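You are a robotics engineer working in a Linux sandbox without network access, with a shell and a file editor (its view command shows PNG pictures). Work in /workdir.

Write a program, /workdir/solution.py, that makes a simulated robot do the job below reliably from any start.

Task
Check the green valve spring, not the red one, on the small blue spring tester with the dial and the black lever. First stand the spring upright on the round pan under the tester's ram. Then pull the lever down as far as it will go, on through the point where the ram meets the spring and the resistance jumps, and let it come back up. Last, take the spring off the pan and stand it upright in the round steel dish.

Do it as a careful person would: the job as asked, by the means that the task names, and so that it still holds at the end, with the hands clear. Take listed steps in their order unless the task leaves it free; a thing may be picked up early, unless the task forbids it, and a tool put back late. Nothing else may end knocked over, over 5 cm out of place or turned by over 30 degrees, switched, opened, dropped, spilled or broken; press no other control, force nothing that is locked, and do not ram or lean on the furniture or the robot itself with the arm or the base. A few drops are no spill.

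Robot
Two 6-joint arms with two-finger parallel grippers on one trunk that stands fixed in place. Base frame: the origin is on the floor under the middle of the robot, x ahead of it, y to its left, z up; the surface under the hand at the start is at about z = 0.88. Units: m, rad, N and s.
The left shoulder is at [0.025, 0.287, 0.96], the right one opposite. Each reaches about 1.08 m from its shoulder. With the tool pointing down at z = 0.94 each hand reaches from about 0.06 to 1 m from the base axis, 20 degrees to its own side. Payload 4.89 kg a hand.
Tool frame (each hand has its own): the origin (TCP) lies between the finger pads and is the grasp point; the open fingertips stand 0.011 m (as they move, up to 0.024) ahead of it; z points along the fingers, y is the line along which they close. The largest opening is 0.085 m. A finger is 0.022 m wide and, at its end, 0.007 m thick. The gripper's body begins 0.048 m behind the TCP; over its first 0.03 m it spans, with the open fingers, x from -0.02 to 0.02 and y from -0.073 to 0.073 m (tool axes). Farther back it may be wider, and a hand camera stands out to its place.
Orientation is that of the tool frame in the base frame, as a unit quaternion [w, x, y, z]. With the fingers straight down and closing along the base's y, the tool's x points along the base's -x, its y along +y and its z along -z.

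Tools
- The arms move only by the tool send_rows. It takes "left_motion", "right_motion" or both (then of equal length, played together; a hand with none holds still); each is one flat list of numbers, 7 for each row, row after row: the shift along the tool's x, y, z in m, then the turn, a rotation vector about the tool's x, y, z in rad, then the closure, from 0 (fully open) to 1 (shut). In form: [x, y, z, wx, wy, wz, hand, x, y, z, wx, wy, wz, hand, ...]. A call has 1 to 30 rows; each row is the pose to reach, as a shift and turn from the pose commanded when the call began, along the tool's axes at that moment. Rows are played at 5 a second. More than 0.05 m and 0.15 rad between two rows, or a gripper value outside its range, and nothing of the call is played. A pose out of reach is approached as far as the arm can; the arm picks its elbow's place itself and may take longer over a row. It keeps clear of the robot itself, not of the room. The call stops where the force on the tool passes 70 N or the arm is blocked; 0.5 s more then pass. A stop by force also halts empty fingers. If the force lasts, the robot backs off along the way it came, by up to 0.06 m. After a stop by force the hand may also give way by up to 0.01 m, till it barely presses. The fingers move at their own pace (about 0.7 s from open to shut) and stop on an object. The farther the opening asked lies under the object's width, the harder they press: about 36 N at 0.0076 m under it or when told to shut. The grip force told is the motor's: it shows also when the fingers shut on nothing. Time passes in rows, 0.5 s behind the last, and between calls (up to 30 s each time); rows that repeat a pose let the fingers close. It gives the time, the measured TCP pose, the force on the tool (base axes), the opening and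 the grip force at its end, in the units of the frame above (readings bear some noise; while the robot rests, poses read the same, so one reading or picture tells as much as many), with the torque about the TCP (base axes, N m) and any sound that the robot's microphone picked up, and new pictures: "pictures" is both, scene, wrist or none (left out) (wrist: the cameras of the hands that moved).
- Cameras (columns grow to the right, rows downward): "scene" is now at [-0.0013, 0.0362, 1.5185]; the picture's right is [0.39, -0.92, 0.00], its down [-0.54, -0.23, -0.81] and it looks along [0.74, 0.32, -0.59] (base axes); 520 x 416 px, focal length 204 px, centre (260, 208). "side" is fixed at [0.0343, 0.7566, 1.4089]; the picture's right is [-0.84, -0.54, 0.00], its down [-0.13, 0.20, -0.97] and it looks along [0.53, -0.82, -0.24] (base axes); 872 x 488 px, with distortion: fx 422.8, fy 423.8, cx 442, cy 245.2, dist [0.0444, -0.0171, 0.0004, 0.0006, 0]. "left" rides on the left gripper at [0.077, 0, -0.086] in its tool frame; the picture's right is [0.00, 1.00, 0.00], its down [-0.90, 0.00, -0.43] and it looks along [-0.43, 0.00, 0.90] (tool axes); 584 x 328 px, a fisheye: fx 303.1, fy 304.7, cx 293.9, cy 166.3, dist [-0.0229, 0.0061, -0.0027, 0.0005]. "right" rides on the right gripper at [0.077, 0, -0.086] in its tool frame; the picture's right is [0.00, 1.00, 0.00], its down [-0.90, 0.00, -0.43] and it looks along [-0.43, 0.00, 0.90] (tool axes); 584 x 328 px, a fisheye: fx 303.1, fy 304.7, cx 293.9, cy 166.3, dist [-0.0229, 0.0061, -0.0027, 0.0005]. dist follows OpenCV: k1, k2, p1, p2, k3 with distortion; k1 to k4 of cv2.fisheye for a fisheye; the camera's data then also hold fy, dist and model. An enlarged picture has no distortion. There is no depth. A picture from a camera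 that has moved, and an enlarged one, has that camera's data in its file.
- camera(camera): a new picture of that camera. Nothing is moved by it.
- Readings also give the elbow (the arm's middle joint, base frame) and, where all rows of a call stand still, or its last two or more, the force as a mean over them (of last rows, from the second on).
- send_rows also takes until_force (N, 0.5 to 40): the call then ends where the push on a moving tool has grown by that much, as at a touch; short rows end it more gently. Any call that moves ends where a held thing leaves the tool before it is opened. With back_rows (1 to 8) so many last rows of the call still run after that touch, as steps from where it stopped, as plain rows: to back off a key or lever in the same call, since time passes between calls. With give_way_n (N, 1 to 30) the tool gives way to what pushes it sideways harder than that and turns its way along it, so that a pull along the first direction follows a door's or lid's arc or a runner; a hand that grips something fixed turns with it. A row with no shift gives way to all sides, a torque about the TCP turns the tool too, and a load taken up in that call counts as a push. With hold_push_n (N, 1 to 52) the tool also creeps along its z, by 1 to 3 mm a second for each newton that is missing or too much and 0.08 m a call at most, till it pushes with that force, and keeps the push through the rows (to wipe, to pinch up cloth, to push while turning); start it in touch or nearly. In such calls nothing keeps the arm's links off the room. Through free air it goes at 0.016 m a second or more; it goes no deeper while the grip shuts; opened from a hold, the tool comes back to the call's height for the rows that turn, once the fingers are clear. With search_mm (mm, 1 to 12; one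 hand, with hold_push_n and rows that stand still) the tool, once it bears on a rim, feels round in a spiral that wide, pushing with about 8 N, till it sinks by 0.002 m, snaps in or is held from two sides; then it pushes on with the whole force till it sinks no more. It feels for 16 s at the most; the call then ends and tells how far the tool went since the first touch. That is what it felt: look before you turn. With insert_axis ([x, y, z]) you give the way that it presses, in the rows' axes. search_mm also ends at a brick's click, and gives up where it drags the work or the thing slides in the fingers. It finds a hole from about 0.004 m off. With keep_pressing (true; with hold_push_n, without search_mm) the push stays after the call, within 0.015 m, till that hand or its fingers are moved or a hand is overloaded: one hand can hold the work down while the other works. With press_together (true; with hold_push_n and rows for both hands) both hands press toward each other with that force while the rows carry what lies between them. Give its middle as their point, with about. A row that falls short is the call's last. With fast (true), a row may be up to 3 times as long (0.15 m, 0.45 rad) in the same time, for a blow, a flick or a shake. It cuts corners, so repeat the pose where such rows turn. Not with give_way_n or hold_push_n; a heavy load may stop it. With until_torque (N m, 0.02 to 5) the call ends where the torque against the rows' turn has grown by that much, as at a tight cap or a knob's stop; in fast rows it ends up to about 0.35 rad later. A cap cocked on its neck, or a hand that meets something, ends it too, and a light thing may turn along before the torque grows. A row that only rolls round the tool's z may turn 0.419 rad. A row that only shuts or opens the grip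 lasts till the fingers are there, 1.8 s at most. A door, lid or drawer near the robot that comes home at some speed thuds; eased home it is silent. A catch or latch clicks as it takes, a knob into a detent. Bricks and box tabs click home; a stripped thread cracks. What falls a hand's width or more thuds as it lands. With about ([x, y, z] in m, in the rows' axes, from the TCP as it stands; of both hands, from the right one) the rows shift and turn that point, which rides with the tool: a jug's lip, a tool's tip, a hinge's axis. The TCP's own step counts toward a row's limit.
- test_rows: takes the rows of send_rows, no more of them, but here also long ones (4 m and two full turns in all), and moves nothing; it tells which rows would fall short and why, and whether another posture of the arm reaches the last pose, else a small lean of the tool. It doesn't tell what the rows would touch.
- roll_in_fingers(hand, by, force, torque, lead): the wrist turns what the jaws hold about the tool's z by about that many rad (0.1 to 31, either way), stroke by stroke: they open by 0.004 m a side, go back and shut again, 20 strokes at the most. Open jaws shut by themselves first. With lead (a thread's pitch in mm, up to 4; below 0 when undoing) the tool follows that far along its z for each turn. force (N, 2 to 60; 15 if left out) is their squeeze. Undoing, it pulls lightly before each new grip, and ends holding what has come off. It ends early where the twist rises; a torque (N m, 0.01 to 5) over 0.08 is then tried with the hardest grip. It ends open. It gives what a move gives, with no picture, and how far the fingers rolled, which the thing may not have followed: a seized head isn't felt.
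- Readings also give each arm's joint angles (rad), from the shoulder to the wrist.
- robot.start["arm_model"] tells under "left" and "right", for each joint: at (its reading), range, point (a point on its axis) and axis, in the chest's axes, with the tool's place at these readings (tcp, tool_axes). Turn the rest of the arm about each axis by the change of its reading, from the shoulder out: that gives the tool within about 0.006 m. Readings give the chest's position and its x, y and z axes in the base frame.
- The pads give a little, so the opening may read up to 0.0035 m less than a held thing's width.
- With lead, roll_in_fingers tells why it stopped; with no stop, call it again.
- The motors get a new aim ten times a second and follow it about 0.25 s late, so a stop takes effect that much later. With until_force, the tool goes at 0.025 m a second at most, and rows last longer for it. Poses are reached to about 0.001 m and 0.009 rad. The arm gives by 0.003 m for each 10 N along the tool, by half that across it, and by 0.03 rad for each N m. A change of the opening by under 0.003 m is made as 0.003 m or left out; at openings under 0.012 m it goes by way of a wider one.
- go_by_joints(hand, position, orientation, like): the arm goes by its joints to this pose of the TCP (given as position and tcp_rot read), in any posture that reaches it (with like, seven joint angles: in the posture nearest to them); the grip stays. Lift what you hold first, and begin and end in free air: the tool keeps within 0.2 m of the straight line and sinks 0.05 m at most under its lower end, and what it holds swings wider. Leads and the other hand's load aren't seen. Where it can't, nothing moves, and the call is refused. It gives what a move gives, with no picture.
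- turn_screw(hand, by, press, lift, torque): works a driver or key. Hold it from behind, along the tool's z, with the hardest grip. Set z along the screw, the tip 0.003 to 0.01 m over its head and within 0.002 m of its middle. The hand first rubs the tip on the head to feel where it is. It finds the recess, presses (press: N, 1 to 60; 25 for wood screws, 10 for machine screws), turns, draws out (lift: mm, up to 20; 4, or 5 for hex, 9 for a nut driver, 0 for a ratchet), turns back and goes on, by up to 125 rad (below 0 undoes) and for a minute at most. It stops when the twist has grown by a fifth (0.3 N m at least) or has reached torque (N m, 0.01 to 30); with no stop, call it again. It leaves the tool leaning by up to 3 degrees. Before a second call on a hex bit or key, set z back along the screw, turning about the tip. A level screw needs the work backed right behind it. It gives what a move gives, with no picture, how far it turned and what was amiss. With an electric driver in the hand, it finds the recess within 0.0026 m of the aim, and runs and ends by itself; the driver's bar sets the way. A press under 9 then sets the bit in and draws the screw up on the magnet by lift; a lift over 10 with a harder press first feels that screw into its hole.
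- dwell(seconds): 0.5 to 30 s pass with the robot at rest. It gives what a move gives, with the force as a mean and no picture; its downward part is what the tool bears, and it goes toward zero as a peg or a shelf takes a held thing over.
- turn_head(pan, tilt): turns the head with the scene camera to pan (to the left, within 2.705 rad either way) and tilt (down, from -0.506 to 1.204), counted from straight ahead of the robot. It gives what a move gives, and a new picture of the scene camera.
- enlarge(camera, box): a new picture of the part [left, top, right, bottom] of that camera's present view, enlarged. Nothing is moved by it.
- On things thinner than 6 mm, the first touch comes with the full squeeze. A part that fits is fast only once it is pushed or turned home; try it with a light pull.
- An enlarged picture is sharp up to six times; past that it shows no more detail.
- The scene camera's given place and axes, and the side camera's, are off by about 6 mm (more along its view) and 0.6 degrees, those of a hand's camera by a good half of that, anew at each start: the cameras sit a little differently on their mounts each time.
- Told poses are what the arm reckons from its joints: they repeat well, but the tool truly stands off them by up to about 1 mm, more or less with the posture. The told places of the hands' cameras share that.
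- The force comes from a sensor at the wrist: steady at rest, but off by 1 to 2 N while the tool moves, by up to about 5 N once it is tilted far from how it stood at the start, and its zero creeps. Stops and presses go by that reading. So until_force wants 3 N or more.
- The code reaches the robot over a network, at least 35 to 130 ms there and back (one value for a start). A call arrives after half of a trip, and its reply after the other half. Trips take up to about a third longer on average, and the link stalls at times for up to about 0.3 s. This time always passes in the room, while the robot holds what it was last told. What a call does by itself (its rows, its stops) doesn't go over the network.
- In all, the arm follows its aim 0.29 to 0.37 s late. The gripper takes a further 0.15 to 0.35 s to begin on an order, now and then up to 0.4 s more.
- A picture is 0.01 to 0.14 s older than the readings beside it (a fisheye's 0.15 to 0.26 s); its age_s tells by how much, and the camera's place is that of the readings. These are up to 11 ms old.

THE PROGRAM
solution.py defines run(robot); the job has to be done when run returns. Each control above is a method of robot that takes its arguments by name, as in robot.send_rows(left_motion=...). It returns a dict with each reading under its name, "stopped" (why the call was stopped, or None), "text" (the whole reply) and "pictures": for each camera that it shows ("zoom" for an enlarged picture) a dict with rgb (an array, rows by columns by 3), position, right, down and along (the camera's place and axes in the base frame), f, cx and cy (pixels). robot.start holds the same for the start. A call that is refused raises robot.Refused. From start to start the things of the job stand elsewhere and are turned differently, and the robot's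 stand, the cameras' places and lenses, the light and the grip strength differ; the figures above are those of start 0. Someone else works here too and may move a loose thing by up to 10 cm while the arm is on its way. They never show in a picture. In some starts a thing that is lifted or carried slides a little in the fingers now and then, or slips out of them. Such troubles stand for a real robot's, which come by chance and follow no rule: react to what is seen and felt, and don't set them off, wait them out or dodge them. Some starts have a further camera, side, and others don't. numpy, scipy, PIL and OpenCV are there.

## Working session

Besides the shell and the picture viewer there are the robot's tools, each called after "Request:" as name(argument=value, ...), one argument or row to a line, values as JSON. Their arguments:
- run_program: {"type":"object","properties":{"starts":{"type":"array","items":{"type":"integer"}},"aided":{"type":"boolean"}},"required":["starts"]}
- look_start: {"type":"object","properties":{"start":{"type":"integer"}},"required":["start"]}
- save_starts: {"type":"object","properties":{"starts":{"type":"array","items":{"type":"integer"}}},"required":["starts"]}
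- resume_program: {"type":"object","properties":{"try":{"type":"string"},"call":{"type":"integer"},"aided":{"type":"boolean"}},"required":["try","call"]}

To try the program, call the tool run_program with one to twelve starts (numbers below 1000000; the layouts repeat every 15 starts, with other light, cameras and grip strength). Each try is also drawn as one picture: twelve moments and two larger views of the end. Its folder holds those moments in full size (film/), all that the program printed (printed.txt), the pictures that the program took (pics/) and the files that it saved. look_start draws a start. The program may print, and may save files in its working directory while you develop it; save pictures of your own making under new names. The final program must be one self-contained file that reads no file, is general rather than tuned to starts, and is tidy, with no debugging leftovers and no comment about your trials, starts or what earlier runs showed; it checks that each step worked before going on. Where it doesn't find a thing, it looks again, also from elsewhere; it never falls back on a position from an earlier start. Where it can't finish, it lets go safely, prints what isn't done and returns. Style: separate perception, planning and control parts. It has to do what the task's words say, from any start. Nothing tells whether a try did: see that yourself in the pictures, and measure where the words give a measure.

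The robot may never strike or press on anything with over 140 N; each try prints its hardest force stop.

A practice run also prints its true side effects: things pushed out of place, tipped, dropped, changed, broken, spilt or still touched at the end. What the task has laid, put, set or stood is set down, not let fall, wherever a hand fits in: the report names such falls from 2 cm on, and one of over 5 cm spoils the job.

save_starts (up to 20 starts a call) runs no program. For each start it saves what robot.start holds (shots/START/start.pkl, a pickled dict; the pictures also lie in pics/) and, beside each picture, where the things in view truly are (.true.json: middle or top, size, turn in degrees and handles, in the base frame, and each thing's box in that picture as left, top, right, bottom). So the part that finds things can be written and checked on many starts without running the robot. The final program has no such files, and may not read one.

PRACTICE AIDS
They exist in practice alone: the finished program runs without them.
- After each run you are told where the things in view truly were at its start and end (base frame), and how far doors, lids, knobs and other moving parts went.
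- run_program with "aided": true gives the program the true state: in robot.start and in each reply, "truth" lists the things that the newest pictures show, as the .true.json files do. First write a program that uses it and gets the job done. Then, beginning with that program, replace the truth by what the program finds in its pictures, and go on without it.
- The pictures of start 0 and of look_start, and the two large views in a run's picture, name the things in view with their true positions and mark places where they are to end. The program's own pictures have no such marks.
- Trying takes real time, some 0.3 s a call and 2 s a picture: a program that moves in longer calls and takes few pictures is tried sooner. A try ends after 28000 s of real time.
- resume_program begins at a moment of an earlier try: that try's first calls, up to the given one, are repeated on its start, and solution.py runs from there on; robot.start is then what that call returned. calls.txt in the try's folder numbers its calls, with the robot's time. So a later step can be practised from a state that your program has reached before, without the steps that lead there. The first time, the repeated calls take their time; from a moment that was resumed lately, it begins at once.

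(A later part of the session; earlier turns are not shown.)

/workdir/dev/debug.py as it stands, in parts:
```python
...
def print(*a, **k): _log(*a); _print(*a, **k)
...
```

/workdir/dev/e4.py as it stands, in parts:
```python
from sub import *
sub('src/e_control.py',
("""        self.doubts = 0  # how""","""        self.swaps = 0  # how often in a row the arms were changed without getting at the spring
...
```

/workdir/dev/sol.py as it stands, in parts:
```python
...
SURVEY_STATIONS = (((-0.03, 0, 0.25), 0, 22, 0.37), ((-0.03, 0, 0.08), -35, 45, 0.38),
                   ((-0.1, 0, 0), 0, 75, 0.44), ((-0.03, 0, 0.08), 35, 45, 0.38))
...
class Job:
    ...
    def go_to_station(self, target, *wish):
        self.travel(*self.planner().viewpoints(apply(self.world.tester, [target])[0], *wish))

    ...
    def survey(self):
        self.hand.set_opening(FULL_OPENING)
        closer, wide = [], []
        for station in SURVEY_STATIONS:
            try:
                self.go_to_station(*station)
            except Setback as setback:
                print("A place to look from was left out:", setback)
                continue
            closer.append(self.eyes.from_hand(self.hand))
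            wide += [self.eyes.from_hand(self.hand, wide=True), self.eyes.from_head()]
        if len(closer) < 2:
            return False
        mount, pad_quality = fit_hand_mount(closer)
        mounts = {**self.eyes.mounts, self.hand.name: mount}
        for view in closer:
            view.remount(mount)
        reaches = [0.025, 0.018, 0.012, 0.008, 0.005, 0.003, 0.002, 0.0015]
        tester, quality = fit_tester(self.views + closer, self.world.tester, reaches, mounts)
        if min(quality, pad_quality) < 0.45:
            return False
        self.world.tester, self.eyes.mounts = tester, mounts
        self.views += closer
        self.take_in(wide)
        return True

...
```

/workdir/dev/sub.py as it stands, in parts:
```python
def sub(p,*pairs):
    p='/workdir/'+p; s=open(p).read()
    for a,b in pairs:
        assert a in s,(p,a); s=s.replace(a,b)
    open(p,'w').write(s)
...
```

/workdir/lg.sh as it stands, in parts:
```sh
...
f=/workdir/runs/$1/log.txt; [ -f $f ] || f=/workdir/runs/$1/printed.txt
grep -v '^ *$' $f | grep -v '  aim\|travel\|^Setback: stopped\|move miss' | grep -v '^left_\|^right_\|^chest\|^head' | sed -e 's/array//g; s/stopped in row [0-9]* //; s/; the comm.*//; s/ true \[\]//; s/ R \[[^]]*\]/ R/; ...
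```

```bash
cd /workdir; grep -c "left out" runs/0[2-3]*/printed.txt | grep -v ":0"; grep -h "Setback\|left out" runs/023*/printed.txt runs/028*/printed.txt runs/030*/printed.txt | sed 's/row [0-9]*/row/' | sort | uniq -c; grep -h "survey" runs/028*/log.txt runs/030*/log.txt | cut -c13-80; grep -v "aim\|travel\|see#" runs/030_start158/log.txt | cut -c1-170
```

```text
runs/030_start157/printed.txt:1
      1 A place to look from was left out: a move was refused: it found no way there; nothing moved
      1 Setback: no free path was found
     23 Setback: stopped in row (right hand): the held thing left the tool; the commanded pose is now the measured one
      1 Setback: the fingers did not close on the spring
      1 Setback: the spring did not touch down at the expected height
survey True right tester [ 0.7559 -0.0497  0.8824] yaw 0.15 mount [-
survey True left tester [0.7049 0.0993 0.8814] yaw -0.40 mount [ 0.0
survey True right tester [ 0.7549 -0.0495  0.8813] yaw -0.08 mount [
survey True right tester [ 0.7553 -0.0992  0.8818] yaw 0.25 mount [ 
survey True right tester [ 0.7556 -0.0993  0.8821] yaw 0.20 mount [ 
survey True right tester [ 0.7557 -0.0512  0.8818] yaw 0.29 mount [-
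survey True right tester [ 0.7552 -0.1499  0.8822] yaw 0.08 mount [-
survey True right tester [ 0.756  -0.0502  0.882 ] yaw -0.08 mount [
survey True right tester [ 0.7552 -0.0498  0.8829] yaw 0.30 mount [-
survey True right tester [ 0.7552 -0.049   0.882 ] yaw 0.15 mount [-
survey True right tester [ 0.7551 -0.0493  0.8811] yaw 0.23 mount [-
survey True right tester [ 0.7567 -0.0495  0.8817] yaw 0.03 mount [ 
survey True right tester [ 0.7556 -0.0493  0.8822] yaw 0.07 mount [-
survey True left tester [0.7049 0.0999 0.8821] yaw -0.31 mount [ 0.0
survey True right tester [ 0.7557 -0.0516  0.882 ] yaw -0.61 mount [
survey True right tester [ 0.7555 -0.0493  0.8823] yaw 0.03 mount [0
survey True right tester [ 0.7546 -0.0999  0.8826] yaw 0.14 mount [ 
survey True right tester [ 0.7554 -0.0993  0.8827] yaw 0.11 mount [ 
survey True left tester [0.7049 0.0994 0.8823] yaw -0.18 mount [-0.0
survey True right tester [ 0.5707 -0.5694  0.8822] yaw -44.80 mount 
survey True right tester [ 0.7559 -0.1016  0.8839] yaw -0.19 mount [
survey True right tester [ 0.7583 -0.0503  0.8837] yaw -0.15 mount [
survey True right tester [ 0.7552 -0.1494  0.8824] yaw 0.15 mount [-
survey True right tester [ 0.756  -0.0498  0.8817] yaw 0.22 mount [-
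[ 22  23.3] pads [ 3.3893 -0.6904  5.2881] 0.89
[ 22  23.3] survey True right tester [ 0.7583 -0.0503  0.8837] yaw -0.15 mount [ 0.0034 -0.0008  0.0052 -0.0058  0.0009 -0.0056]
[ 22  23.3] transfer 1.9s ('at [0.469 0.057 0.91 ] z [ 0.16  0.91 -0.39] y [ 0.98 -0.17  0.  ] open 56 worth 5.1 q5 -0.5', True)
[ 31  67.4] clasp True 0.0348 25.8 F [ 1.  -1.4  1.9]
[ 35  72.8] grip True c [-7.6  0.  12.1] pitch 21.2 true [] w 0.0348
[ 35  72.8] unload 0.2s at [ 0.752 -0.056  0.997] z [ 0.72  0.6  -0.36] y [ 0.64 -0.77  0.  ] open 56 worth 9.6 q5 -1.0
[ 36  72.8] STOP stopped in row 8 (right hand): the held thing left the tool; the commanded pose is now the
[ 36  78.1] move miss (array([ 0.0116,  0.0604, -0.0051]), array([-0.1626,  0.0382,  0.0726])) [ 0.9 -2.   1. ] [ 0.066  0.33   1.754 -0.045 -0.848 -0.4  ] 
[ 37  80.8] Setback: stopped in row 8 (right hand): the held thing left the tool; the commanded pose is now the measured one
[ 45  94.0] transfer 0.5s ('at [ 0.591 -0.101  0.915] z [ 0.01  0.36 -0.93] y [-1.    0.03  0.  ] open 56 worth 1.0 q5 1.2', True)
[ 50 108.7] transfer 0.6s ('at [ 0.594 -0.106  0.915] z [ 0.04  0.36 -0.93] y [-0.99  0.12  0.  ] open 56 worth 8.5 q5 1.2', True)
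[ 58 128.8] clasp True 0.036 25.7 F [ 0.3 -0.3  0.1]
[ 60 129.7] STOP stopped in row 7 (right hand): the held thing left the tool; the commanded pose is now the
[ 60 131.8] move miss (array([ 0.0007,  0.0004, -0.    ]), array([ 0.007 ,  0.001 , -0.0013])) [-0.1  0.   0.1] [ 0.152  0.244  1.813  2.154  1.222 -1.279] 
[ 60 131.8] Setback: stopped in row 7 (right hand): the held thing left the tool; the commanded pose is now the measured one
[ 68 150.1] transfer 0.6s ('at [ 0.559 -0.101  0.915] z [-0.1   0.34 -0.93] y [-0.96 -0.28  0.  ] open 56 worth 0.7 q5 1.2', True)
[ 73 165.2] transfer 0.5s ('at [ 0.561 -0.105  0.915] z [ 0.    0.36 -0.93] y [-1.    0.01  0.  ] open 56 worth 8.3 q5 1.2', True)
[ 81 186.1] clasp True 0.036 26.2 F [ 0.1 -0.3  0.3]
[ 85 191.2] grip True c [-7.1  0.  16.6] pitch 21.0 true [] w 0.036
[ 85 191.2] unload 0.2s at [ 0.752 -0.061  0.998] z [ 0.47  0.81 -0.36] y [ 0.86 -0.5   0.  ] open 56 worth 9.7 q5 0.5
[ 88 202.2] grip False c [-10.9   0.   24.9] pitch 20.4 true [] w 0.036
[ 88 202.2] unload 0.2s at [ 0.749 -0.067  1.005] z [ 0.47  0.81 -0.35] y [ 0.86 -0.5   0.  ] open 56 worth 13.0 q5 0.5
[ 90 204.9] grip True c [-11.7   0.   25.6] pitch 20.4 true [] w 0.036
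[ 92 209.6] grip True c [-10.4   0.   24.3] pitch 22.1 true [] w 0.036
[ 94 216.1] STOP stopped in row 9 (right hand): the force on the tool changed by as much as was asked; the 
[ 94 218.5] feel True left 32.8 F [ 1.2 -1.6  2.5] T [-0.12  0.2   0.27]
[ 99 225.8] lever 1.0s at [ 0.673 -0.098  1.279] z [-0.13  0.79 -0.61] y [0.71 0.5  0.5 ] open 56 worth 35.7 q5 0.7
[103 242.4] clasp True 0.0255 26.0 F [-10.5  -7.7   0.3]
[136 304.3] lever at -0.1
[137 304.3] transfer 2.2s ('at [ 0.756 -0.059  1.002] z [ 0.47  0.81 -0.34] y [ 0.87 -0.5   0.  ] open 56 worth -2.6 q5 0.5', True)
[148 334.3] clasp True 0.0357 26.0 F [ 0.8 -1.6  1.7]
[152 339.6] grip True c [-15.7   0.   15.9] pitch 19.0 true [] w 0.0357
[152 339.6] unload 0.6s at [0.647 0.156 0.935] z [ 0.47  0.82 -0.32] y [ 0.87 -0.5   0.  ] open 56 worth 5.9 q5 -0.9
[156 350.2] grip True c [-14.8   0.   14.1] pitch 19.9 true [] w 0.0351
[158 354.7] grip True c [-16.3   0.   15.9] pitch 18.6 true [] w 0.0351
[159 354.7] STOP stopped in row 3 (right hand): the held thing left the tool; the commanded pose is now the
[159 359.1] move miss (array([ 0.0049, -0.0001,  0.0145]), array([ 0.0046, -0.0017,  0.0011])) [ 0.3 -2.   1.7] [ 0.438  0.637  1.339  0.012 -1.005 -0.222] 
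[159 359.1] Setback: stopped in row 3 (right hand): the held thing left the tool; the commanded pose is now the measured one
[163 364.8] transfer 3.6s ('at [0.632 0.134 0.93 ] z [ 0.56  0.32 -0.77] y [ 0.5  -0.87  0.  ] open 56 worth 9.2 q5 -1.6', True)
[167 376.1] by outline True
[170 381.4] by outline True
[171 383.9] clasp True 0.0348 25.9 F [ 0.  -0.9  0.8]
[174 387.6] STOP stopped in row 5 (right hand): the held thing left the tool; the commanded pose is now the
[174 389.5] move miss (array([ 0.0002, -0.0004, -0.0002]), array([-0.0021, -0.0096,  0.0003])) [ 0.1 -1.4  1.2] [ 0.63   0.66   1.103 -0.679 -1.641  0.086] 
[174 389.5] Setback: stopped in row 5 (right hand): the held thing left the tool; the commanded pose is now the measured one
[180 398.6] transfer 4.2s ('at [0.513 0.153 0.915] z [ 0.  0. -1.] y [-0.82 -0.57 -0.  ] open 70 worth 5.7 q5 1.6', False)
[194 439.9] transfer 2.7s ('at [0.502 0.183 0.912] z [-0.43  0.56 -0.71] y [-0.8 -0.6  0. ] open 56 worth 5.4 q5 0.8', True)
[202 457.1] by outline False
[203 460.0] clasp True 0.0363 25.5 F [0.3 0.3 0.2]
[207 465.1] grip True c [-5.2  0.  20.7] pitch 44.9 true [] w 0.0363
[207 465.1] unload 1.1s at [0.627 0.143 0.933] z [ 0.7   0.12 -0.71] y [ 0.17 -0.98  0.  ] open 56 worth 15.0 q5 2.0
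[208 465.1] STOP stopped in row 7 (right hand): the held thing left the tool; the commanded pose is now the
[208 470.9] move miss (array([ 0.1141, -0.0395,  0.0352]), array([-0.0043,  1.3931, -1.1949])) [ 0.5  0.3 -0.2] [ 0.487  0.466  1.29   1.597  0.803 -1.808] 
[209 473.1] Setback: stopped in row 7 (right hand): the held thing left the tool; the commanded pose is now the measured one
[216 488.9] transfer 4.7s ('at [0.479 0.114 0.912] z [ 0.51  0.39 -0.77] y [ 0.6 -0.8 -0. ] open 70 worth 4.1 q5 -1.6', False)
[225 512.2] clasp True 0.0405 24.0 F [ 0.  -1.9  5.8]
[229 516.7] grip True c [-0.4  7.2 14. ] pitch 0.0 true [] w 0.0405
[229 516.7] unload 0.6s at [ 0.533 -0.033  0.914] z [ 0.43  0.25 -0.87] y [ 0.5  -0.87 -0.  ] open 70 worth 11.8 q5 -1.5
[231 519.6] grip True c [-0.4  7.2 14. ] pitch 0.0 true [] w 0.0405
[233 523.9] grip True c [-0.4  7.2 14. ] pitch 0.0 true [] w 0.0405
[236 529.9] STOP stopped in row 19 (right hand): the force on the tool changed by as much as was asked; the
[236 534.2] feel True left 36.8 F [-0.4 -1.3  1.1] T [0.12 0.02 0.08]
[244 547.9] transfer 3.4s ('at [ 0.53  -0.025  0.914] z [ 0.29 -0.5  -0.82] y [0.87 0.5  0.  ] open 56 worth -1.2 q5 2.2', True)
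[251 573.2] transfer 3.4s ('at [ 0.528 -0.018  0.914] z [ 0.26 -0.51 -0.82] y [0.9  0.44 0.  ] open 56 worth 7.0 q5 2.1', True)
[259 598.0] clasp True 0.036 25.4 F [-0.5 -0.2 -0.3]
[263 603.2] grip True c [-7.3  0.  20.2] pitch 35.0 true [] w 0.036
[263 603.2] unload 1.2s at [0.644 0.144 0.932] z [ 0.    0.82 -0.57] y [ 1. -0.  0.] open 56 worth 17.3 q5 0.7
[266 611.8] grip False c [-13.8   0.   31. ] pitch 33.2 true [] w 0.036
[266 611.8] unload 1.3s at [0.638 0.127 0.943] z [ 0.    0.84 -0.55] y [ 1. -0.  0.] open 56 worth 17.4 q5 0.6
[268 616.9] grip True c [-13.5   0.   30. ] pitch 32.9 true [] w 0.036
[270 622.3] grip True c [-13.2   0.   30.9] pitch 33.5 true [] w 0.036
[273 628.7] STOP stopped in row 24 (right hand): the force on the tool changed by as much as was asked; the
[273 634.1] feel True left 30.8 F [ 0.2 -0.5  1.4] T [-0.03  0.04  0.11]
[281 654.6] Done: the spring was tested and stands in the dish.
[281 654.6] END
```

```bash
cd /workdir/dev; python - <<'E'
from sub import *
sub('src/e_control.py',
("""        closer, wide = [], []
        for station in SURVEY_STATIONS:
            try:
                self.go_to_station(*station)
            except Setback as setback:
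                print("A place to look from was left out:", setback)
                continue
            closer.append""","""        visited, closer, wide = set(), [], []
        for station in (each for each in 2 * SURVEY_STATIONS if each not in visited):
            try:
                self.go_to_station(*station)
            except Setback as setback:
                print("A place to look from was not reached:", setback)
                continue
            visited.add(station)
            closer.append"""))
E
cd ..; ./dbg.sh; awk 'length>100' dev/sol.py
```

```text
(no output)
```

Request:
run_program(
  starts=[157,161,162,163,164,165,166,167,168,169,170,171],
)

```text
start 157: the program ran to its end; ended at 633 s after 266 calls; force stops 0; side effects: none; picture: runs/031_start157/film.png
truly, at the start (base frame, m): valve spring middle [0.637, -0.174, 0.897], turned 166.0 degrees; spring tester pan top [0.755, -0.1, 0.965], turned -90.0 degrees; spring tester lever middle [0.696, -0.146, 1.235], turned to -0.0 degrees (shut 0.0, open 75.0); parts dish top [0.564, 0.023, 0.894], turned 31.0 degrees
truly, at the end (base frame, m): valve spring middle [0.573, 0.015, 0.911], turned -145.0 degrees; spring tester pan top [0.755, -0.1, 0.965], turned -90.0 degrees; spring tester lever middle [0.696, -0.146, 1.235], turned to -0.0 degrees (shut 0.0, open 75.0); parts dish top [0.564, 0.023, 0.894], turned 31.0 degrees
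truly, parts that move: spring tester lever turns from 0 (shut) to 75 (open) degrees: -0 at the start, -0 to 75 on the way, -0 at the end; second spring retainer slides from 0 (shut) to 16 (open) mm: -0 at the start, -0 to -0 on the way, -0 at the end; first spring retainer slides from 0 (shut) to 16 (open) mm: -0 at the start, -0 to 16 on the way, -0 at the end; spring tester ram slides from 0 (shut) to 40 (open) mm: 0 at the start, 0 to 40 on the way, 0 at the end; spark test button slides from 0 (shut) to 4 (open) mm: -0 at the start, -0 to -0 on the way, -0 at the end; bearing heater lid turns from 0 (shut) to 100 (open) degrees: -0 at the start, -0 to -0 on the way, -0 at the end; spark plug tester hood turns from 0 (shut) to 100 (open) degrees: -0 at the start, -0 to -0 on the way, -0 at the end; bearing heater switch turns from 0 (shut) to 90 (open) degrees: 0 at the start, 0 to 0 on the way, 0 at the end
A place to look from was not reached: a move was refused: it found no way there; nothing moved
Setback: stopped in row 1 (right hand): the held thing left the tool; the commanded pose is now the measured one
Setback: stopped in row 18 (right hand): the held thing left the tool; the commanded pose is now the measured one
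Setback: stopped in row 7 (right hand): the held thing left the tool; the commanded pose is now the measured one
Done: the spring was tested and stands in the dish.

start 161: the program ran to its end; ended at 265 s after 117 calls; force stops 0; side effects: none; picture: runs/031_start161/film.png
truly, at the start (base frame, m): valve spring middle [0.629, 0.057, 0.897], turned 155.0 degrees; spring tester pan top [0.755, -0.05, 0.965], turned -90.0 degrees; spring tester lever middle [0.696, -0.096, 1.235], turned to -0.0 degrees (shut 0.0, open 75.0); parts dish top [0.579, 0.176, 0.894], turned -4.0 degrees
truly, at the end (base frame, m): valve spring middle [0.587, 0.172, 0.911], turned 167.0 degrees; spring tester pan top [0.755, -0.05, 0.965], turned -90.0 degrees; spring tester lever middle [0.696, -0.096, 1.235], turned to -0.0 degrees (shut 0.0, open 75.0); parts dish top [0.579, 0.176, 0.894], turned -4.0 degrees
truly, parts that move: spring tester lever turns from 0 (shut) to 75 (open) degrees: -0 at the start, -0 to 75 on the way, -0 at the end; spring tester ram slides from 0 (shut) to 40 (open) mm: 0 at the start, 0 to 40 on the way, 0 at the end; second spring retainer slides from 0 (shut) to 16 (open) mm: -0 at the start, -0 to -0 on the way, -0 at the end; first spring retainer slides from 0 (shut) to 16 (open) mm: -0 at the start, -0 to 16 on the way, -0 at the end; spark test button slides from 0 (shut) to 4 (open) mm: -0 at the start, -0 to -0 on the way, -0 at the end; bearing heater lid turns from 0 (shut) to 100 (open) degrees: -0 at the start, -0 to -0 on the way, -0 at the end; spark plug tester switch turns from 0 (shut) to 90 (open) degrees: 0 at the start, 0 to 0 on the way, 0 at the end; spark plug tester hood turns from 0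 (shut) to 100 (open) degrees: -0 at the start, -0 to -0 on the way, -0 at the end
Done: the spring was tested and stands in the dish.

start 162: the program ran to its end; ended at 733 s after 306 calls; force stops 0; side effects: valve spring tipped; picture: runs/031_start162/film.png
truly, at the start (base frame, m): valve spring middle [0.668, -0.323, 0.897], turned 83.0 degrees; spring tester pan top [0.755, -0.05, 0.965], turned -90.0 degrees; spring tester lever middle [0.696, -0.096, 1.235], turned to -0.0 degrees (shut 0.0, open 75.0); parts dish top [0.551, 0.085, 0.894], turned 27.0 degrees
truly, at the end (base frame, m): valve spring middle [0.554, 0.097, 0.929], turned 41.0 degrees; spring tester pan top [0.755, -0.05, 0.965], turned -90.0 degrees; spring tester lever middle [0.696, -0.096, 1.235], turned to -0.0 degrees (shut 0.0, open 75.0); parts dish top [0.551, 0.085, 0.894], turned 27.0 degrees
truly, parts that move: spring tester lever turns from 0 (shut) to 75 (open) degrees: -0 at the start, -0 to 74.6 on the way, -0 at the end; spring tester ram slides from 0 (shut) to 40 (open) mm: 0 at the start, 0 to 39.8 on the way, 0 at the end; second spring retainer slides from 0 (shut) to 16 (open) mm: -0 at the start, -0 to -0 on the way, -0 at the end; first spring retainer slides from 0 (shut) to 16 (open) mm: -0 at the start, -0 to 16 on the way, -0 at the end; bearing heater lid turns from 0 (shut) to 100 (open) degrees: -0 at the start, -0 to -0 on the way, -0 at the end; bearing heater switch turns from 0 (shut) to 90 (open) degrees: 0 at the start, 0 to 0 on the way, 0 at the end; cap tester pump slides from 0 (shut) to 60 (open) mm: -0 at the start, -0 to -0 on the way, -0 at the end; sockets drawer slides from 0 (shut) to 435 (open) mm: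 0 at the start, 0 to 0 on the way, 0 at the end
Setback: stopped in row 8 (right hand): the held thing left the tool; the commanded pose is now the measured one
Setback: stopped in row 7 (right hand): the held thing left the tool; the commanded pose is now the measured one
Setback: stopped in row 6 (right hand): the held thing left the tool; the commanded pose is now the measured one
Setback: stopped in row 6 (right hand): the held thing left the tool; the commanded pose is now the measured one
Setback: stopped in row 8 (right hand): the held thing left the tool; the commanded pose is now the measured one
Setback: stopped in row 19 (right hand): the held thing left the tool; the commanded pose is now the measured one
Done: the spring was tested and stands in the dish.

start 163: the program ran to its end; ended at 239 s after 116 calls; force stops 0; side effects: none; picture: runs/031_start163/film.png
truly, at the start (base frame, m): valve spring middle [0.535, -0.256, 0.897], turned -72.0 degrees; spring tester pan top [0.755, -0.05, 0.965], turned -90.0 degrees; spring tester lever middle [0.696, -0.096, 1.235], turned to -0.0 degrees (shut 0.0, open 75.0); parts dish top [0.557, 0.171, 0.894], turned 66.0 degrees
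truly, at the end (base frame, m): valve spring middle [0.564, 0.179, 0.911], turned -2.0 degrees; spring tester pan top [0.755, -0.05, 0.965], turned -90.0 degrees; spring tester lever middle [0.696, -0.096, 1.235], turned to -0.0 degrees (shut 0.0, open 75.0); parts dish top [0.557, 0.171, 0.894], turned 66.0 degrees
truly, parts that move: spring tester lever turns from 0 (shut) to 75 (open) degrees: -0 at the start, -0 to 74.9 on the way, -0 at the end; spring tester ram slides from 0 (shut) to 40 (open) mm: 0 at the start, 0 to 40 on the way, 0 at the end; first spring retainer slides from 0 (shut) to 16 (open) mm: -0 at the start, -0 to 16 on the way, -0 at the end; second spring retainer slides from 0 (shut) to 16 (open) mm: -0 at the start, -0 to -0 on the way, -0 at the end; bearing heater lid turns from 0 (shut) to 100 (open) degrees: -0 at the start, -0 to -0 on the way, -0 at the end; bearing heater switch turns from 0 (shut) to 90 (open) degrees: 0 at the start, 0 to 0 on the way, 0 at the end; spark test button slides from 0 (shut) to 4 (open) mm: -0 at the start, -0 to -0 on the way, -0 at the end; spark plug tester hood turns from 0 (shut) to 100 (open) degrees: -0 at the start, -0 to -0 on the way, -0 at the end
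Done: the spring was tested and stands in the dish.

start 164: the program ran to its end; ended at 302 s after 142 calls; force stops 0; side effects: none; picture: runs/031_start164/film.png
truly, at the start (base frame, m): valve spring middle [0.697, -0.18, 0.897], turned -51.0 degrees; spring tester pan top [0.755, -0.05, 0.965], turned -90.0 degrees; spring tester lever middle [0.696, -0.096, 1.235], turned to -0.0 degrees (shut 0.0, open 75.0); parts dish top [0.518, 0.147, 0.894], turned -118.0 degrees
truly, at the end (base frame, m): valve spring middle [0.519, 0.146, 0.911], turned -32.0 degrees; spring tester pan top [0.755, -0.05, 0.965], turned -90.0 degrees; spring tester lever middle [0.696, -0.096, 1.235], turned to -0.0 degrees (shut 0.0, open 75.0); parts dish top [0.518, 0.147, 0.894], turned -118.0 degrees
truly, parts that move: spring tester lever turns from 0 (shut) to 75 (open) degrees: -0 at the start, -0 to 75 on the way, -0 at the end; spring tester ram slides from 0 (shut) to 40 (open) mm: 0 at the start, 0 to 40 on the way, 0 at the end; first spring retainer slides from 0 (shut) to 16 (open) mm: -0 at the start, -0 to 16 on the way, -0 at the end; second spring retainer slides from 0 (shut) to 16 (open) mm: -0 at the start, -0 to -0 on the way, -0 at the end; bearing heater lid turns from 0 (shut) to 100 (open) degrees: -0 at the start, -0 to -0 on the way, -0 at the end; bearing heater switch turns from 0 (shut) to 90 (open) degrees: 0 at the start, 0 to 0 on the way, 0 at the end; spark test button slides from 0 (shut) to 4 (open) mm: -0 at the start, -0 to -0 on the way, -0 at the end; spark plug tester hood turns from 0 (shut) to 100 (open) degrees: -0 at the start, -0 to -0 on the way, -0 at the end
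Done: the spring was tested and stands in the dish.

start 165: the program ran to its end; ended at 290 s after 132 calls; force stops 0; side effects: none; picture: runs/031_start165/film.png
truly, at the start (base frame, m): valve spring middle [0.58, -0.05, 0.897], turned -159.0 degrees; spring tester pan top [0.705, 0.1, 0.965], turned -90.0 degrees; spring tester lever middle [0.646, 0.054, 1.235], turned to -0.0 degrees (shut 0.0, open 75.0); parts dish top [0.548, 0.186, 0.894], turned 57.0 degrees
truly, at the end (base frame, m): valve spring middle [0.558, 0.182, 0.911], turned -146.0 degrees; spring tester pan top [0.705, 0.1, 0.965], turned -90.0 degrees; spring tester lever middle [0.646, 0.054, 1.235], turned to -0.0 degrees (shut 0.0, open 75.0); parts dish top [0.548, 0.186, 0.894], turned 57.0 degrees
truly, parts that move: spring tester lever turns from 0 (shut) to 75 (open) degrees: -0 at the start, -0 to 75 on the way, -0 at the end; spring tester ram slides from 0 (shut) to 40 (open) mm: 0 at the start, 0 to 40 on the way, 0 at the end; first spring retainer slides from 0 (shut) to 16 (open) mm: -0 at the start, -0 to 16 on the way, -0 at the end; second spring retainer slides from 0 (shut) to 16 (open) mm: -0 at the start, -0 to -0 on the way, -0 at the end; spark test button slides from 0 (shut) to 4 (open) mm: -0 at the start, -0 to -0 on the way, -0 at the end; spark plug tester switch turns from 0 (shut) to 90 (open) degrees: 0 at the start, 0 to 0 on the way, 0 at the end; spark plug tester hood turns from 0 (shut) to 100 (open) degrees: -0 at the start, -0 to -0 on the way, -0 at the end; plug cleaning button slides from 0 (shut) to 4 (open) mm: -0 at the start, -0 to -0 on the way, -0 at the end
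Setback: stopped in row 5 (left hand): the held thing left the tool; the commanded pose is now the measured one
Done: the spring was tested and stands in the dish.

start 166: the program ran to its end; ended at 248 s after 117 calls; force stops 0; side effects: none; picture: runs/031_start166/film.png
truly, at the start (base frame, m): valve spring middle [0.624, -0.144, 0.897], turned -59.0 degrees; spring tester pan top [0.755, -0.05, 0.965], turned -90.0 degrees; spring tester lever middle [0.696, -0.096, 1.235], turned to -0.0 degrees (shut 0.0, open 75.0); parts dish top [0.587, 0.121, 0.894], turned 27.0 degrees
truly, at the end (base frame, m): valve spring middle [0.592, 0.132, 0.911], turned 0.0 degrees; spring tester pan top [0.755, -0.05, 0.965], turned -90.0 degrees; spring tester lever middle [0.696, -0.096, 1.235], turned to -0.0 degrees (shut 0.0, open 75.0); parts dish top [0.587, 0.121, 0.894], turned 27.0 degrees
truly, parts that move: spring tester lever turns from 0 (shut) to 75 (open) degrees: -0 at the start, -0 to 75 on the way, -0 at the end; spring tester ram slides from 0 (shut) to 40 (open) mm: 0 at the start, 0 to 40 on the way, 0 at the end; first spring retainer slides from 0 (shut) to 16 (open) mm: -0 at the start, -0 to 16 on the way, -0 at the end; second spring retainer slides from 0 (shut) to 16 (open) mm: -0 at the start, -0 to -0 on the way, -0 at the end; bearing heater lid turns from 0 (shut) to 100 (open) degrees: -0 at the start, -0 to -0 on the way, -0 at the end; bearing heater switch turns from 0 (shut) to 90 (open) degrees: 0 at the start, 0 to 0 on the way, 0 at the end; spark test button slides from 0 (shut) to 4 (open) mm: -0 at the start, -0 to -0 on the way, -0 at the end; spark plug tester switch turns from 0 (shut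) to 90 (open) degrees: 0 at the start, 0 to 0 on the way, 0 at the end
Done: the spring was tested and stands in the dish.

start 167: the program ran to its end; ended at 257 s after 121 calls; force stops 0; side effects: none; picture: runs/031_start167/film.png
truly, at the start (base frame, m): valve spring middle [0.574, -0.129, 0.897], turned -161.0 degrees; spring tester pan top [0.755, -0.05, 0.965], turned -90.0 degrees; spring tester lever middle [0.696, -0.096, 1.235], turned to -0.0 degrees (shut 0.0, open 75.0); parts dish top [0.59, 0.014, 0.894], turned 110.0 degrees
truly, at the end (base frame, m): valve spring middle [0.593, 0.021, 0.911], turned -111.0 degrees; spring tester pan top [0.755, -0.05, 0.965], turned -90.0 degrees; spring tester lever middle [0.696, -0.096, 1.235], turned to -0.0 degrees (shut 0.0, open 75.0); parts dish top [0.59, 0.014, 0.894], turned 110.0 degrees
truly, parts that move: spring tester lever turns from 0 (shut) to 75 (open) degrees: -0 at the start, -0 to 74.9 on the way, -0 at the end; first spring retainer slides from 0 (shut) to 16 (open) mm: -0 at the start, -0 to 16 on the way, -0 at the end; spring tester ram slides from 0 (shut) to 40 (open) mm: 0 at the start, 0 to 40 on the way, 0 at the end; second spring retainer slides from 0 (shut) to 16 (open) mm: -0 at the start, -0 to -0 on the way, -0 at the end; bearing heater lid turns from 0 (shut) to 100 (open) degrees: -0 at the start, -0 to -0 on the way, -0 at the end; bearing heater switch turns from 0 (shut) to 90 (open) degrees: 0 at the start, 0 to 0 on the way, 0 at the end; spark test button slides from 0 (shut) to 4 (open) mm: -0 at the start, -0 to -0 on the way, -0 at the end; spark plug tester hood turns from 0 (shut) to 100 (open) degrees: -0 at the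 start, -0 to -0 on the way, -0 at the end
Done: the spring was tested and stands in the dish.

start 168: the program ran to its end; ended at 340 s after 156 calls; force stops 0; side effects: none; picture: runs/031_start168/film.png
truly, at the start (base frame, m): valve spring middle [0.739, -0.222, 0.897], turned -130.0 degrees; spring tester pan top [0.755, -0.1, 0.965], turned -90.0 degrees; spring tester lever middle [0.696, -0.146, 1.235], turned to -0.0 degrees (shut 0.0, open 75.0); parts dish top [0.545, 0.029, 0.894], turned 18.0 degrees
truly, at the end (base frame, m): valve spring middle [0.551, 0.037, 0.911], turned -141.0 degrees; spring tester pan top [0.755, -0.1, 0.965], turned -90.0 degrees; spring tester lever middle [0.696, -0.146, 1.235], turned to -0.0 degrees (shut 0.0, open 75.0); parts dish top [0.545, 0.029, 0.894], turned 18.0 degrees
truly, parts that move: spring tester lever turns from 0 (shut) to 75 (open) degrees: -0 at the start, -0 to 74.9 on the way, -0 at the end; spring tester ram slides from 0 (shut) to 40 (open) mm: 0 at the start, 0 to 40 on the way, 0 at the end; first spring retainer slides from 0 (shut) to 16 (open) mm: -0 at the start, -0 to 16 on the way, -0 at the end; second spring retainer slides from 0 (shut) to 16 (open) mm: -0 at the start, -0 to -0 on the way, -0 at the end; bearing heater lid turns from 0 (shut) to 100 (open) degrees: -0 at the start, -0 to -0 on the way, -0 at the end; bearing heater switch turns from 0 (shut) to 90 (open) degrees: 0 at the start, 0 to 0 on the way, 0 at the end; spark test button slides from 0 (shut) to 4 (open) mm: -0 at the start, -0 to -0 on the way, -0 at the end; spark plug tester switch turns from 0 (shut) to 90 (open) degrees: 0 at the start, 0 to 0 on the way, 0 at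 the end
Setback: stopped in row 6 (right hand): the held thing left the tool; the commanded pose is now the measured one
Done: the spring was tested and stands in the dish.

start 169: the program ran to its end; ended at 234 s after 116 calls; force stops 0; side effects: none; picture: runs/031_start169/film.png
truly, at the start (base frame, m): valve spring middle [0.534, -0.211, 0.897], turned 8.0 degrees; spring tester pan top [0.755, -0.1, 0.965], turned -90.0 degrees; spring tester lever middle [0.696, -0.146, 1.235], turned to -0.0 degrees (shut 0.0, open 75.0); parts dish top [0.587, -0.087, 0.894], turned 164.0 degrees
truly, at the end (base frame, m): valve spring middle [0.586, -0.09, 0.911], turned 26.0 degrees; spring tester pan top [0.755, -0.1, 0.965], turned -90.0 degrees; spring tester lever middle [0.696, -0.146, 1.235], turned to -0.0 degrees (shut 0.0, open 75.0); parts dish top [0.587, -0.087, 0.894], turned 164.0 degrees
truly, parts that move: spring tester lever turns from 0 (shut) to 75 (open) degrees: -0 at the start, -0 to 75 on the way, -0 at the end; first spring retainer slides from 0 (shut) to 16 (open) mm: -0 at the start, -0 to 16 on the way, -0 at the end; spring tester ram slides from 0 (shut) to 40 (open) mm: 0 at the start, 0 to 40 on the way, 0 at the end; second spring retainer slides from 0 (shut) to 16 (open) mm: -0 at the start, -0 to -0 on the way, -0 at the end; spark test button slides from 0 (shut) to 4 (open) mm: -0 at the start, -0 to -0 on the way, -0 at the end; bearing heater lid turns from 0 (shut) to 100 (open) degrees: -0 at the start, -0 to -0 on the way, -0 at the end; bearing heater switch turns from 0 (shut) to 90 (open) degrees: 0 at the start, 0 to 0 on the way, 0 at the end; spark plug tester hood turns from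 0 (shut) to 100 (open) degrees: -0 at the start, -0 to -0 on the way, -0 at the end
Done: the spring was tested and stands in the dish.

start 170: the program ran to its end; ended at 308 s after 136 calls; force stops 0; side effects: none; picture: runs/031_start170/film.png
truly, at the start (base frame, m): valve spring middle [0.502, -0.095, 0.897], turned -30.0 degrees; spring tester pan top [0.705, 0.1, 0.965], turned -90.0 degrees; spring tester lever middle [0.646, 0.054, 1.235], turned to -0.0 degrees (shut 0.0, open 75.0); parts dish top [0.606, 0.281, 0.894], turned -89.0 degrees
truly, at the end (base frame, m): valve spring middle [0.614, 0.279, 0.911], turned 46.0 degrees; spring tester pan top [0.705, 0.1, 0.965], turned -90.0 degrees; spring tester lever middle [0.646, 0.054, 1.235], turned to -0.0 degrees (shut 0.0, open 75.0); parts dish top [0.606, 0.281, 0.894], turned -89.0 degrees
truly, parts that move: spring tester lever turns from 0 (shut) to 75 (open) degrees: -0 at the start, -0 to 75 on the way, -0 at the end; spring tester ram slides from 0 (shut) to 40 (open) mm: 0 at the start, 0 to 40 on the way, 0 at the end; first spring retainer slides from 0 (shut) to 16 (open) mm: -0 at the start, -0 to 16 on the way, -0 at the end; spark test button slides from 0 (shut) to 4 (open) mm: -0 at the start, -0 to -0 on the way, -0 at the end; spark plug tester switch turns from 0 (shut) to 90 (open) degrees: 0 at the start, 0 to 0 on the way, 0 at the end; spark plug tester hood turns from 0 (shut) to 100 (open) degrees: -0 at the start, -0 to -0 on the way, -0 at the end; plug cleaning button slides from 0 (shut) to 4 (open) mm: -0 at the start, -0 to -0 on the way, -0 at the end; second spring retainer slides from 0 (shut) to 16 (open) mm: -0 at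 the start, -0 to -0 on the way, -0 at the end
Setback: stopped in row 6 (left hand): the held thing left the tool; the commanded pose is now the measured one
Done: the spring was tested and stands in the dish.

start 171: the program ran to its end; ended at 402 s after 152 calls; force stops 0; side effects: valve spring tipped; pressed on engine bench with the arm or base; picture: runs/031_start171/film.png
truly, at the start (base frame, m): valve spring middle [0.383, -0.634, 0.897], turned 133.0 degrees; spring tester pan top [0.569, -0.569, 0.965], turned -135.0 degrees; spring tester lever middle [0.495, -0.56, 1.235], turned to -0.0 degrees (shut 0.0, open 75.0); parts dish top [0.511, -0.322, 0.894], turned 3.0 degrees
truly, at the end (base frame, m): valve spring middle [0.382, -0.632, 0.897], turned -81.0 degrees; spring tester pan top [0.569, -0.569, 0.965], turned -135.0 degrees; spring tester lever middle [0.495, -0.56, 1.235], turned to -0.0 degrees (shut 0.0, open 75.0); parts dish top [0.511, -0.322, 0.894], turned 3.0 degrees; spring tester ram middle [0.569, -0.569, 1.09], slid to 0.0 (shut 0.0, open 0.04); first spring retainer middle [0.357, -0.636, 0.897], slid to -0.0 (shut 0.0, open 0.016); second spring retainer middle [0.257, -0.554, 0.923], slid to -0.0 (shut 0.0, open 0.016); bearing heater lid middle [0.338, -0.932, 1.027], turned to -0.0 degrees (shut 0.0, open 100.0); lapping paste tin middle [0.7, -0.759, 1.505], turned -116.0 degrees; valve spring middle [0.257, -0.554, 0.897], turned -135.0 degrees; lapping paste tin middle [0.774, -0.685, 1.505], turned -156.0 degrees
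truly, parts that move: spring tester lever turns from 0 (shut) to 75 (open) degrees: -0 at the start, -0 to 75 on the way, -0 at the end; spring tester ram slides from 0 (shut) to 40 (open) mm: 0 at the start, 0 to 40 on the way, 0 at the end; second spring retainer slides from 0 (shut) to 16 (open) mm: -0 at the start, -0 to -0 on the way, -0 at the end; first spring retainer slides from 0 (shut) to 16 (open) mm: -0 at the start, -0 to 16 on the way, -0 at the end; spark test button slides from 0 (shut) to 4 (open) mm: -0 at the start, -0 to -0 on the way, -0 at the end; bearing heater lid turns from 0 (shut) to 100 (open) degrees: -0 at the start, -0 to -0 on the way, -0 at the end; bearing heater switch turns from 0 (shut) to 90 (open) degrees: 0 at the start, 0 to 0 on the way, 0 at the end; spark plug tester switch turns from 0 (shut) to 90 (open) degrees: 0 at the start, 0 to 0 on the way, 0 at the end
free path was found
Setback: no free path was found
Setback: no free path was found
Setback: no free path was found
Setback: stopped (right hand): the arm was blocked (upper arm on something outside); the commanded pose is now the measured one
Setback: stopped (right hand): the arm was blocked (upper arm on something outside); the commanded pose is now the measured one
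Setback: no free path was found
Setback: no free path was found
Setback: stopped in row 2 (right hand): the arm was blocked (upper arm on something outside); the commanded pose is now the measured one
Setback: no free path was found
Setback: stopped in row 3 (right hand): the arm was blocked (upper arm on something outside); the commanded pose is now the measured one
Setback: stopped in row 3 (right hand): the arm was blocked; the commanded pose is now the measured one
Setback: stopped in row 2 (right hand): the arm was blocked (upper arm on something outside); the commanded pose is now the measured one
Setback: stopped in row 2 (right hand): the arm was blocked (upper arm on something outside); the commanded pose is now the measured one
Setback: no free path was found
Setback: stopped in row 2 (right hand): the arm was blocked (upper arm on something outside); the commanded pose is now the measured one
Setback: stopped (right hand): the arm was blocked (upper arm on something outside); the commanded pose is now the measured one
Setback: no free path was found
Setback: stopped (right hand): the arm was blocked (upper arm on something outside); the commanded pose is now the measured one
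Setback: stopped (right hand): the arm was blocked (upper arm on something outside); the commanded pose is now the measured one
Setback: no free path was found
Setback: stopped in row 2 (right hand): the arm was blocked (upper arm on something outside); the commanded pose is now the measured one
Setback: no free path was found
Setback: stopped in row 2 (right hand): the arm was blocked (upper arm on something outside); the commanded pose is now the measured one
Setback: stopped in row 2 (right hand): the arm was blocked (upper arm on something outside); the commanded pose is now the measured one
Setback: stopped in row 2 (right hand): the arm was blocked (upper arm on something outside); the commanded pose is now the measured one
Setback: no free path was found
Setback: no free path was found
Setback: no free path was found
Stopped: too many setbacks. Not done: stand the spring in the dish; take the hand away
```

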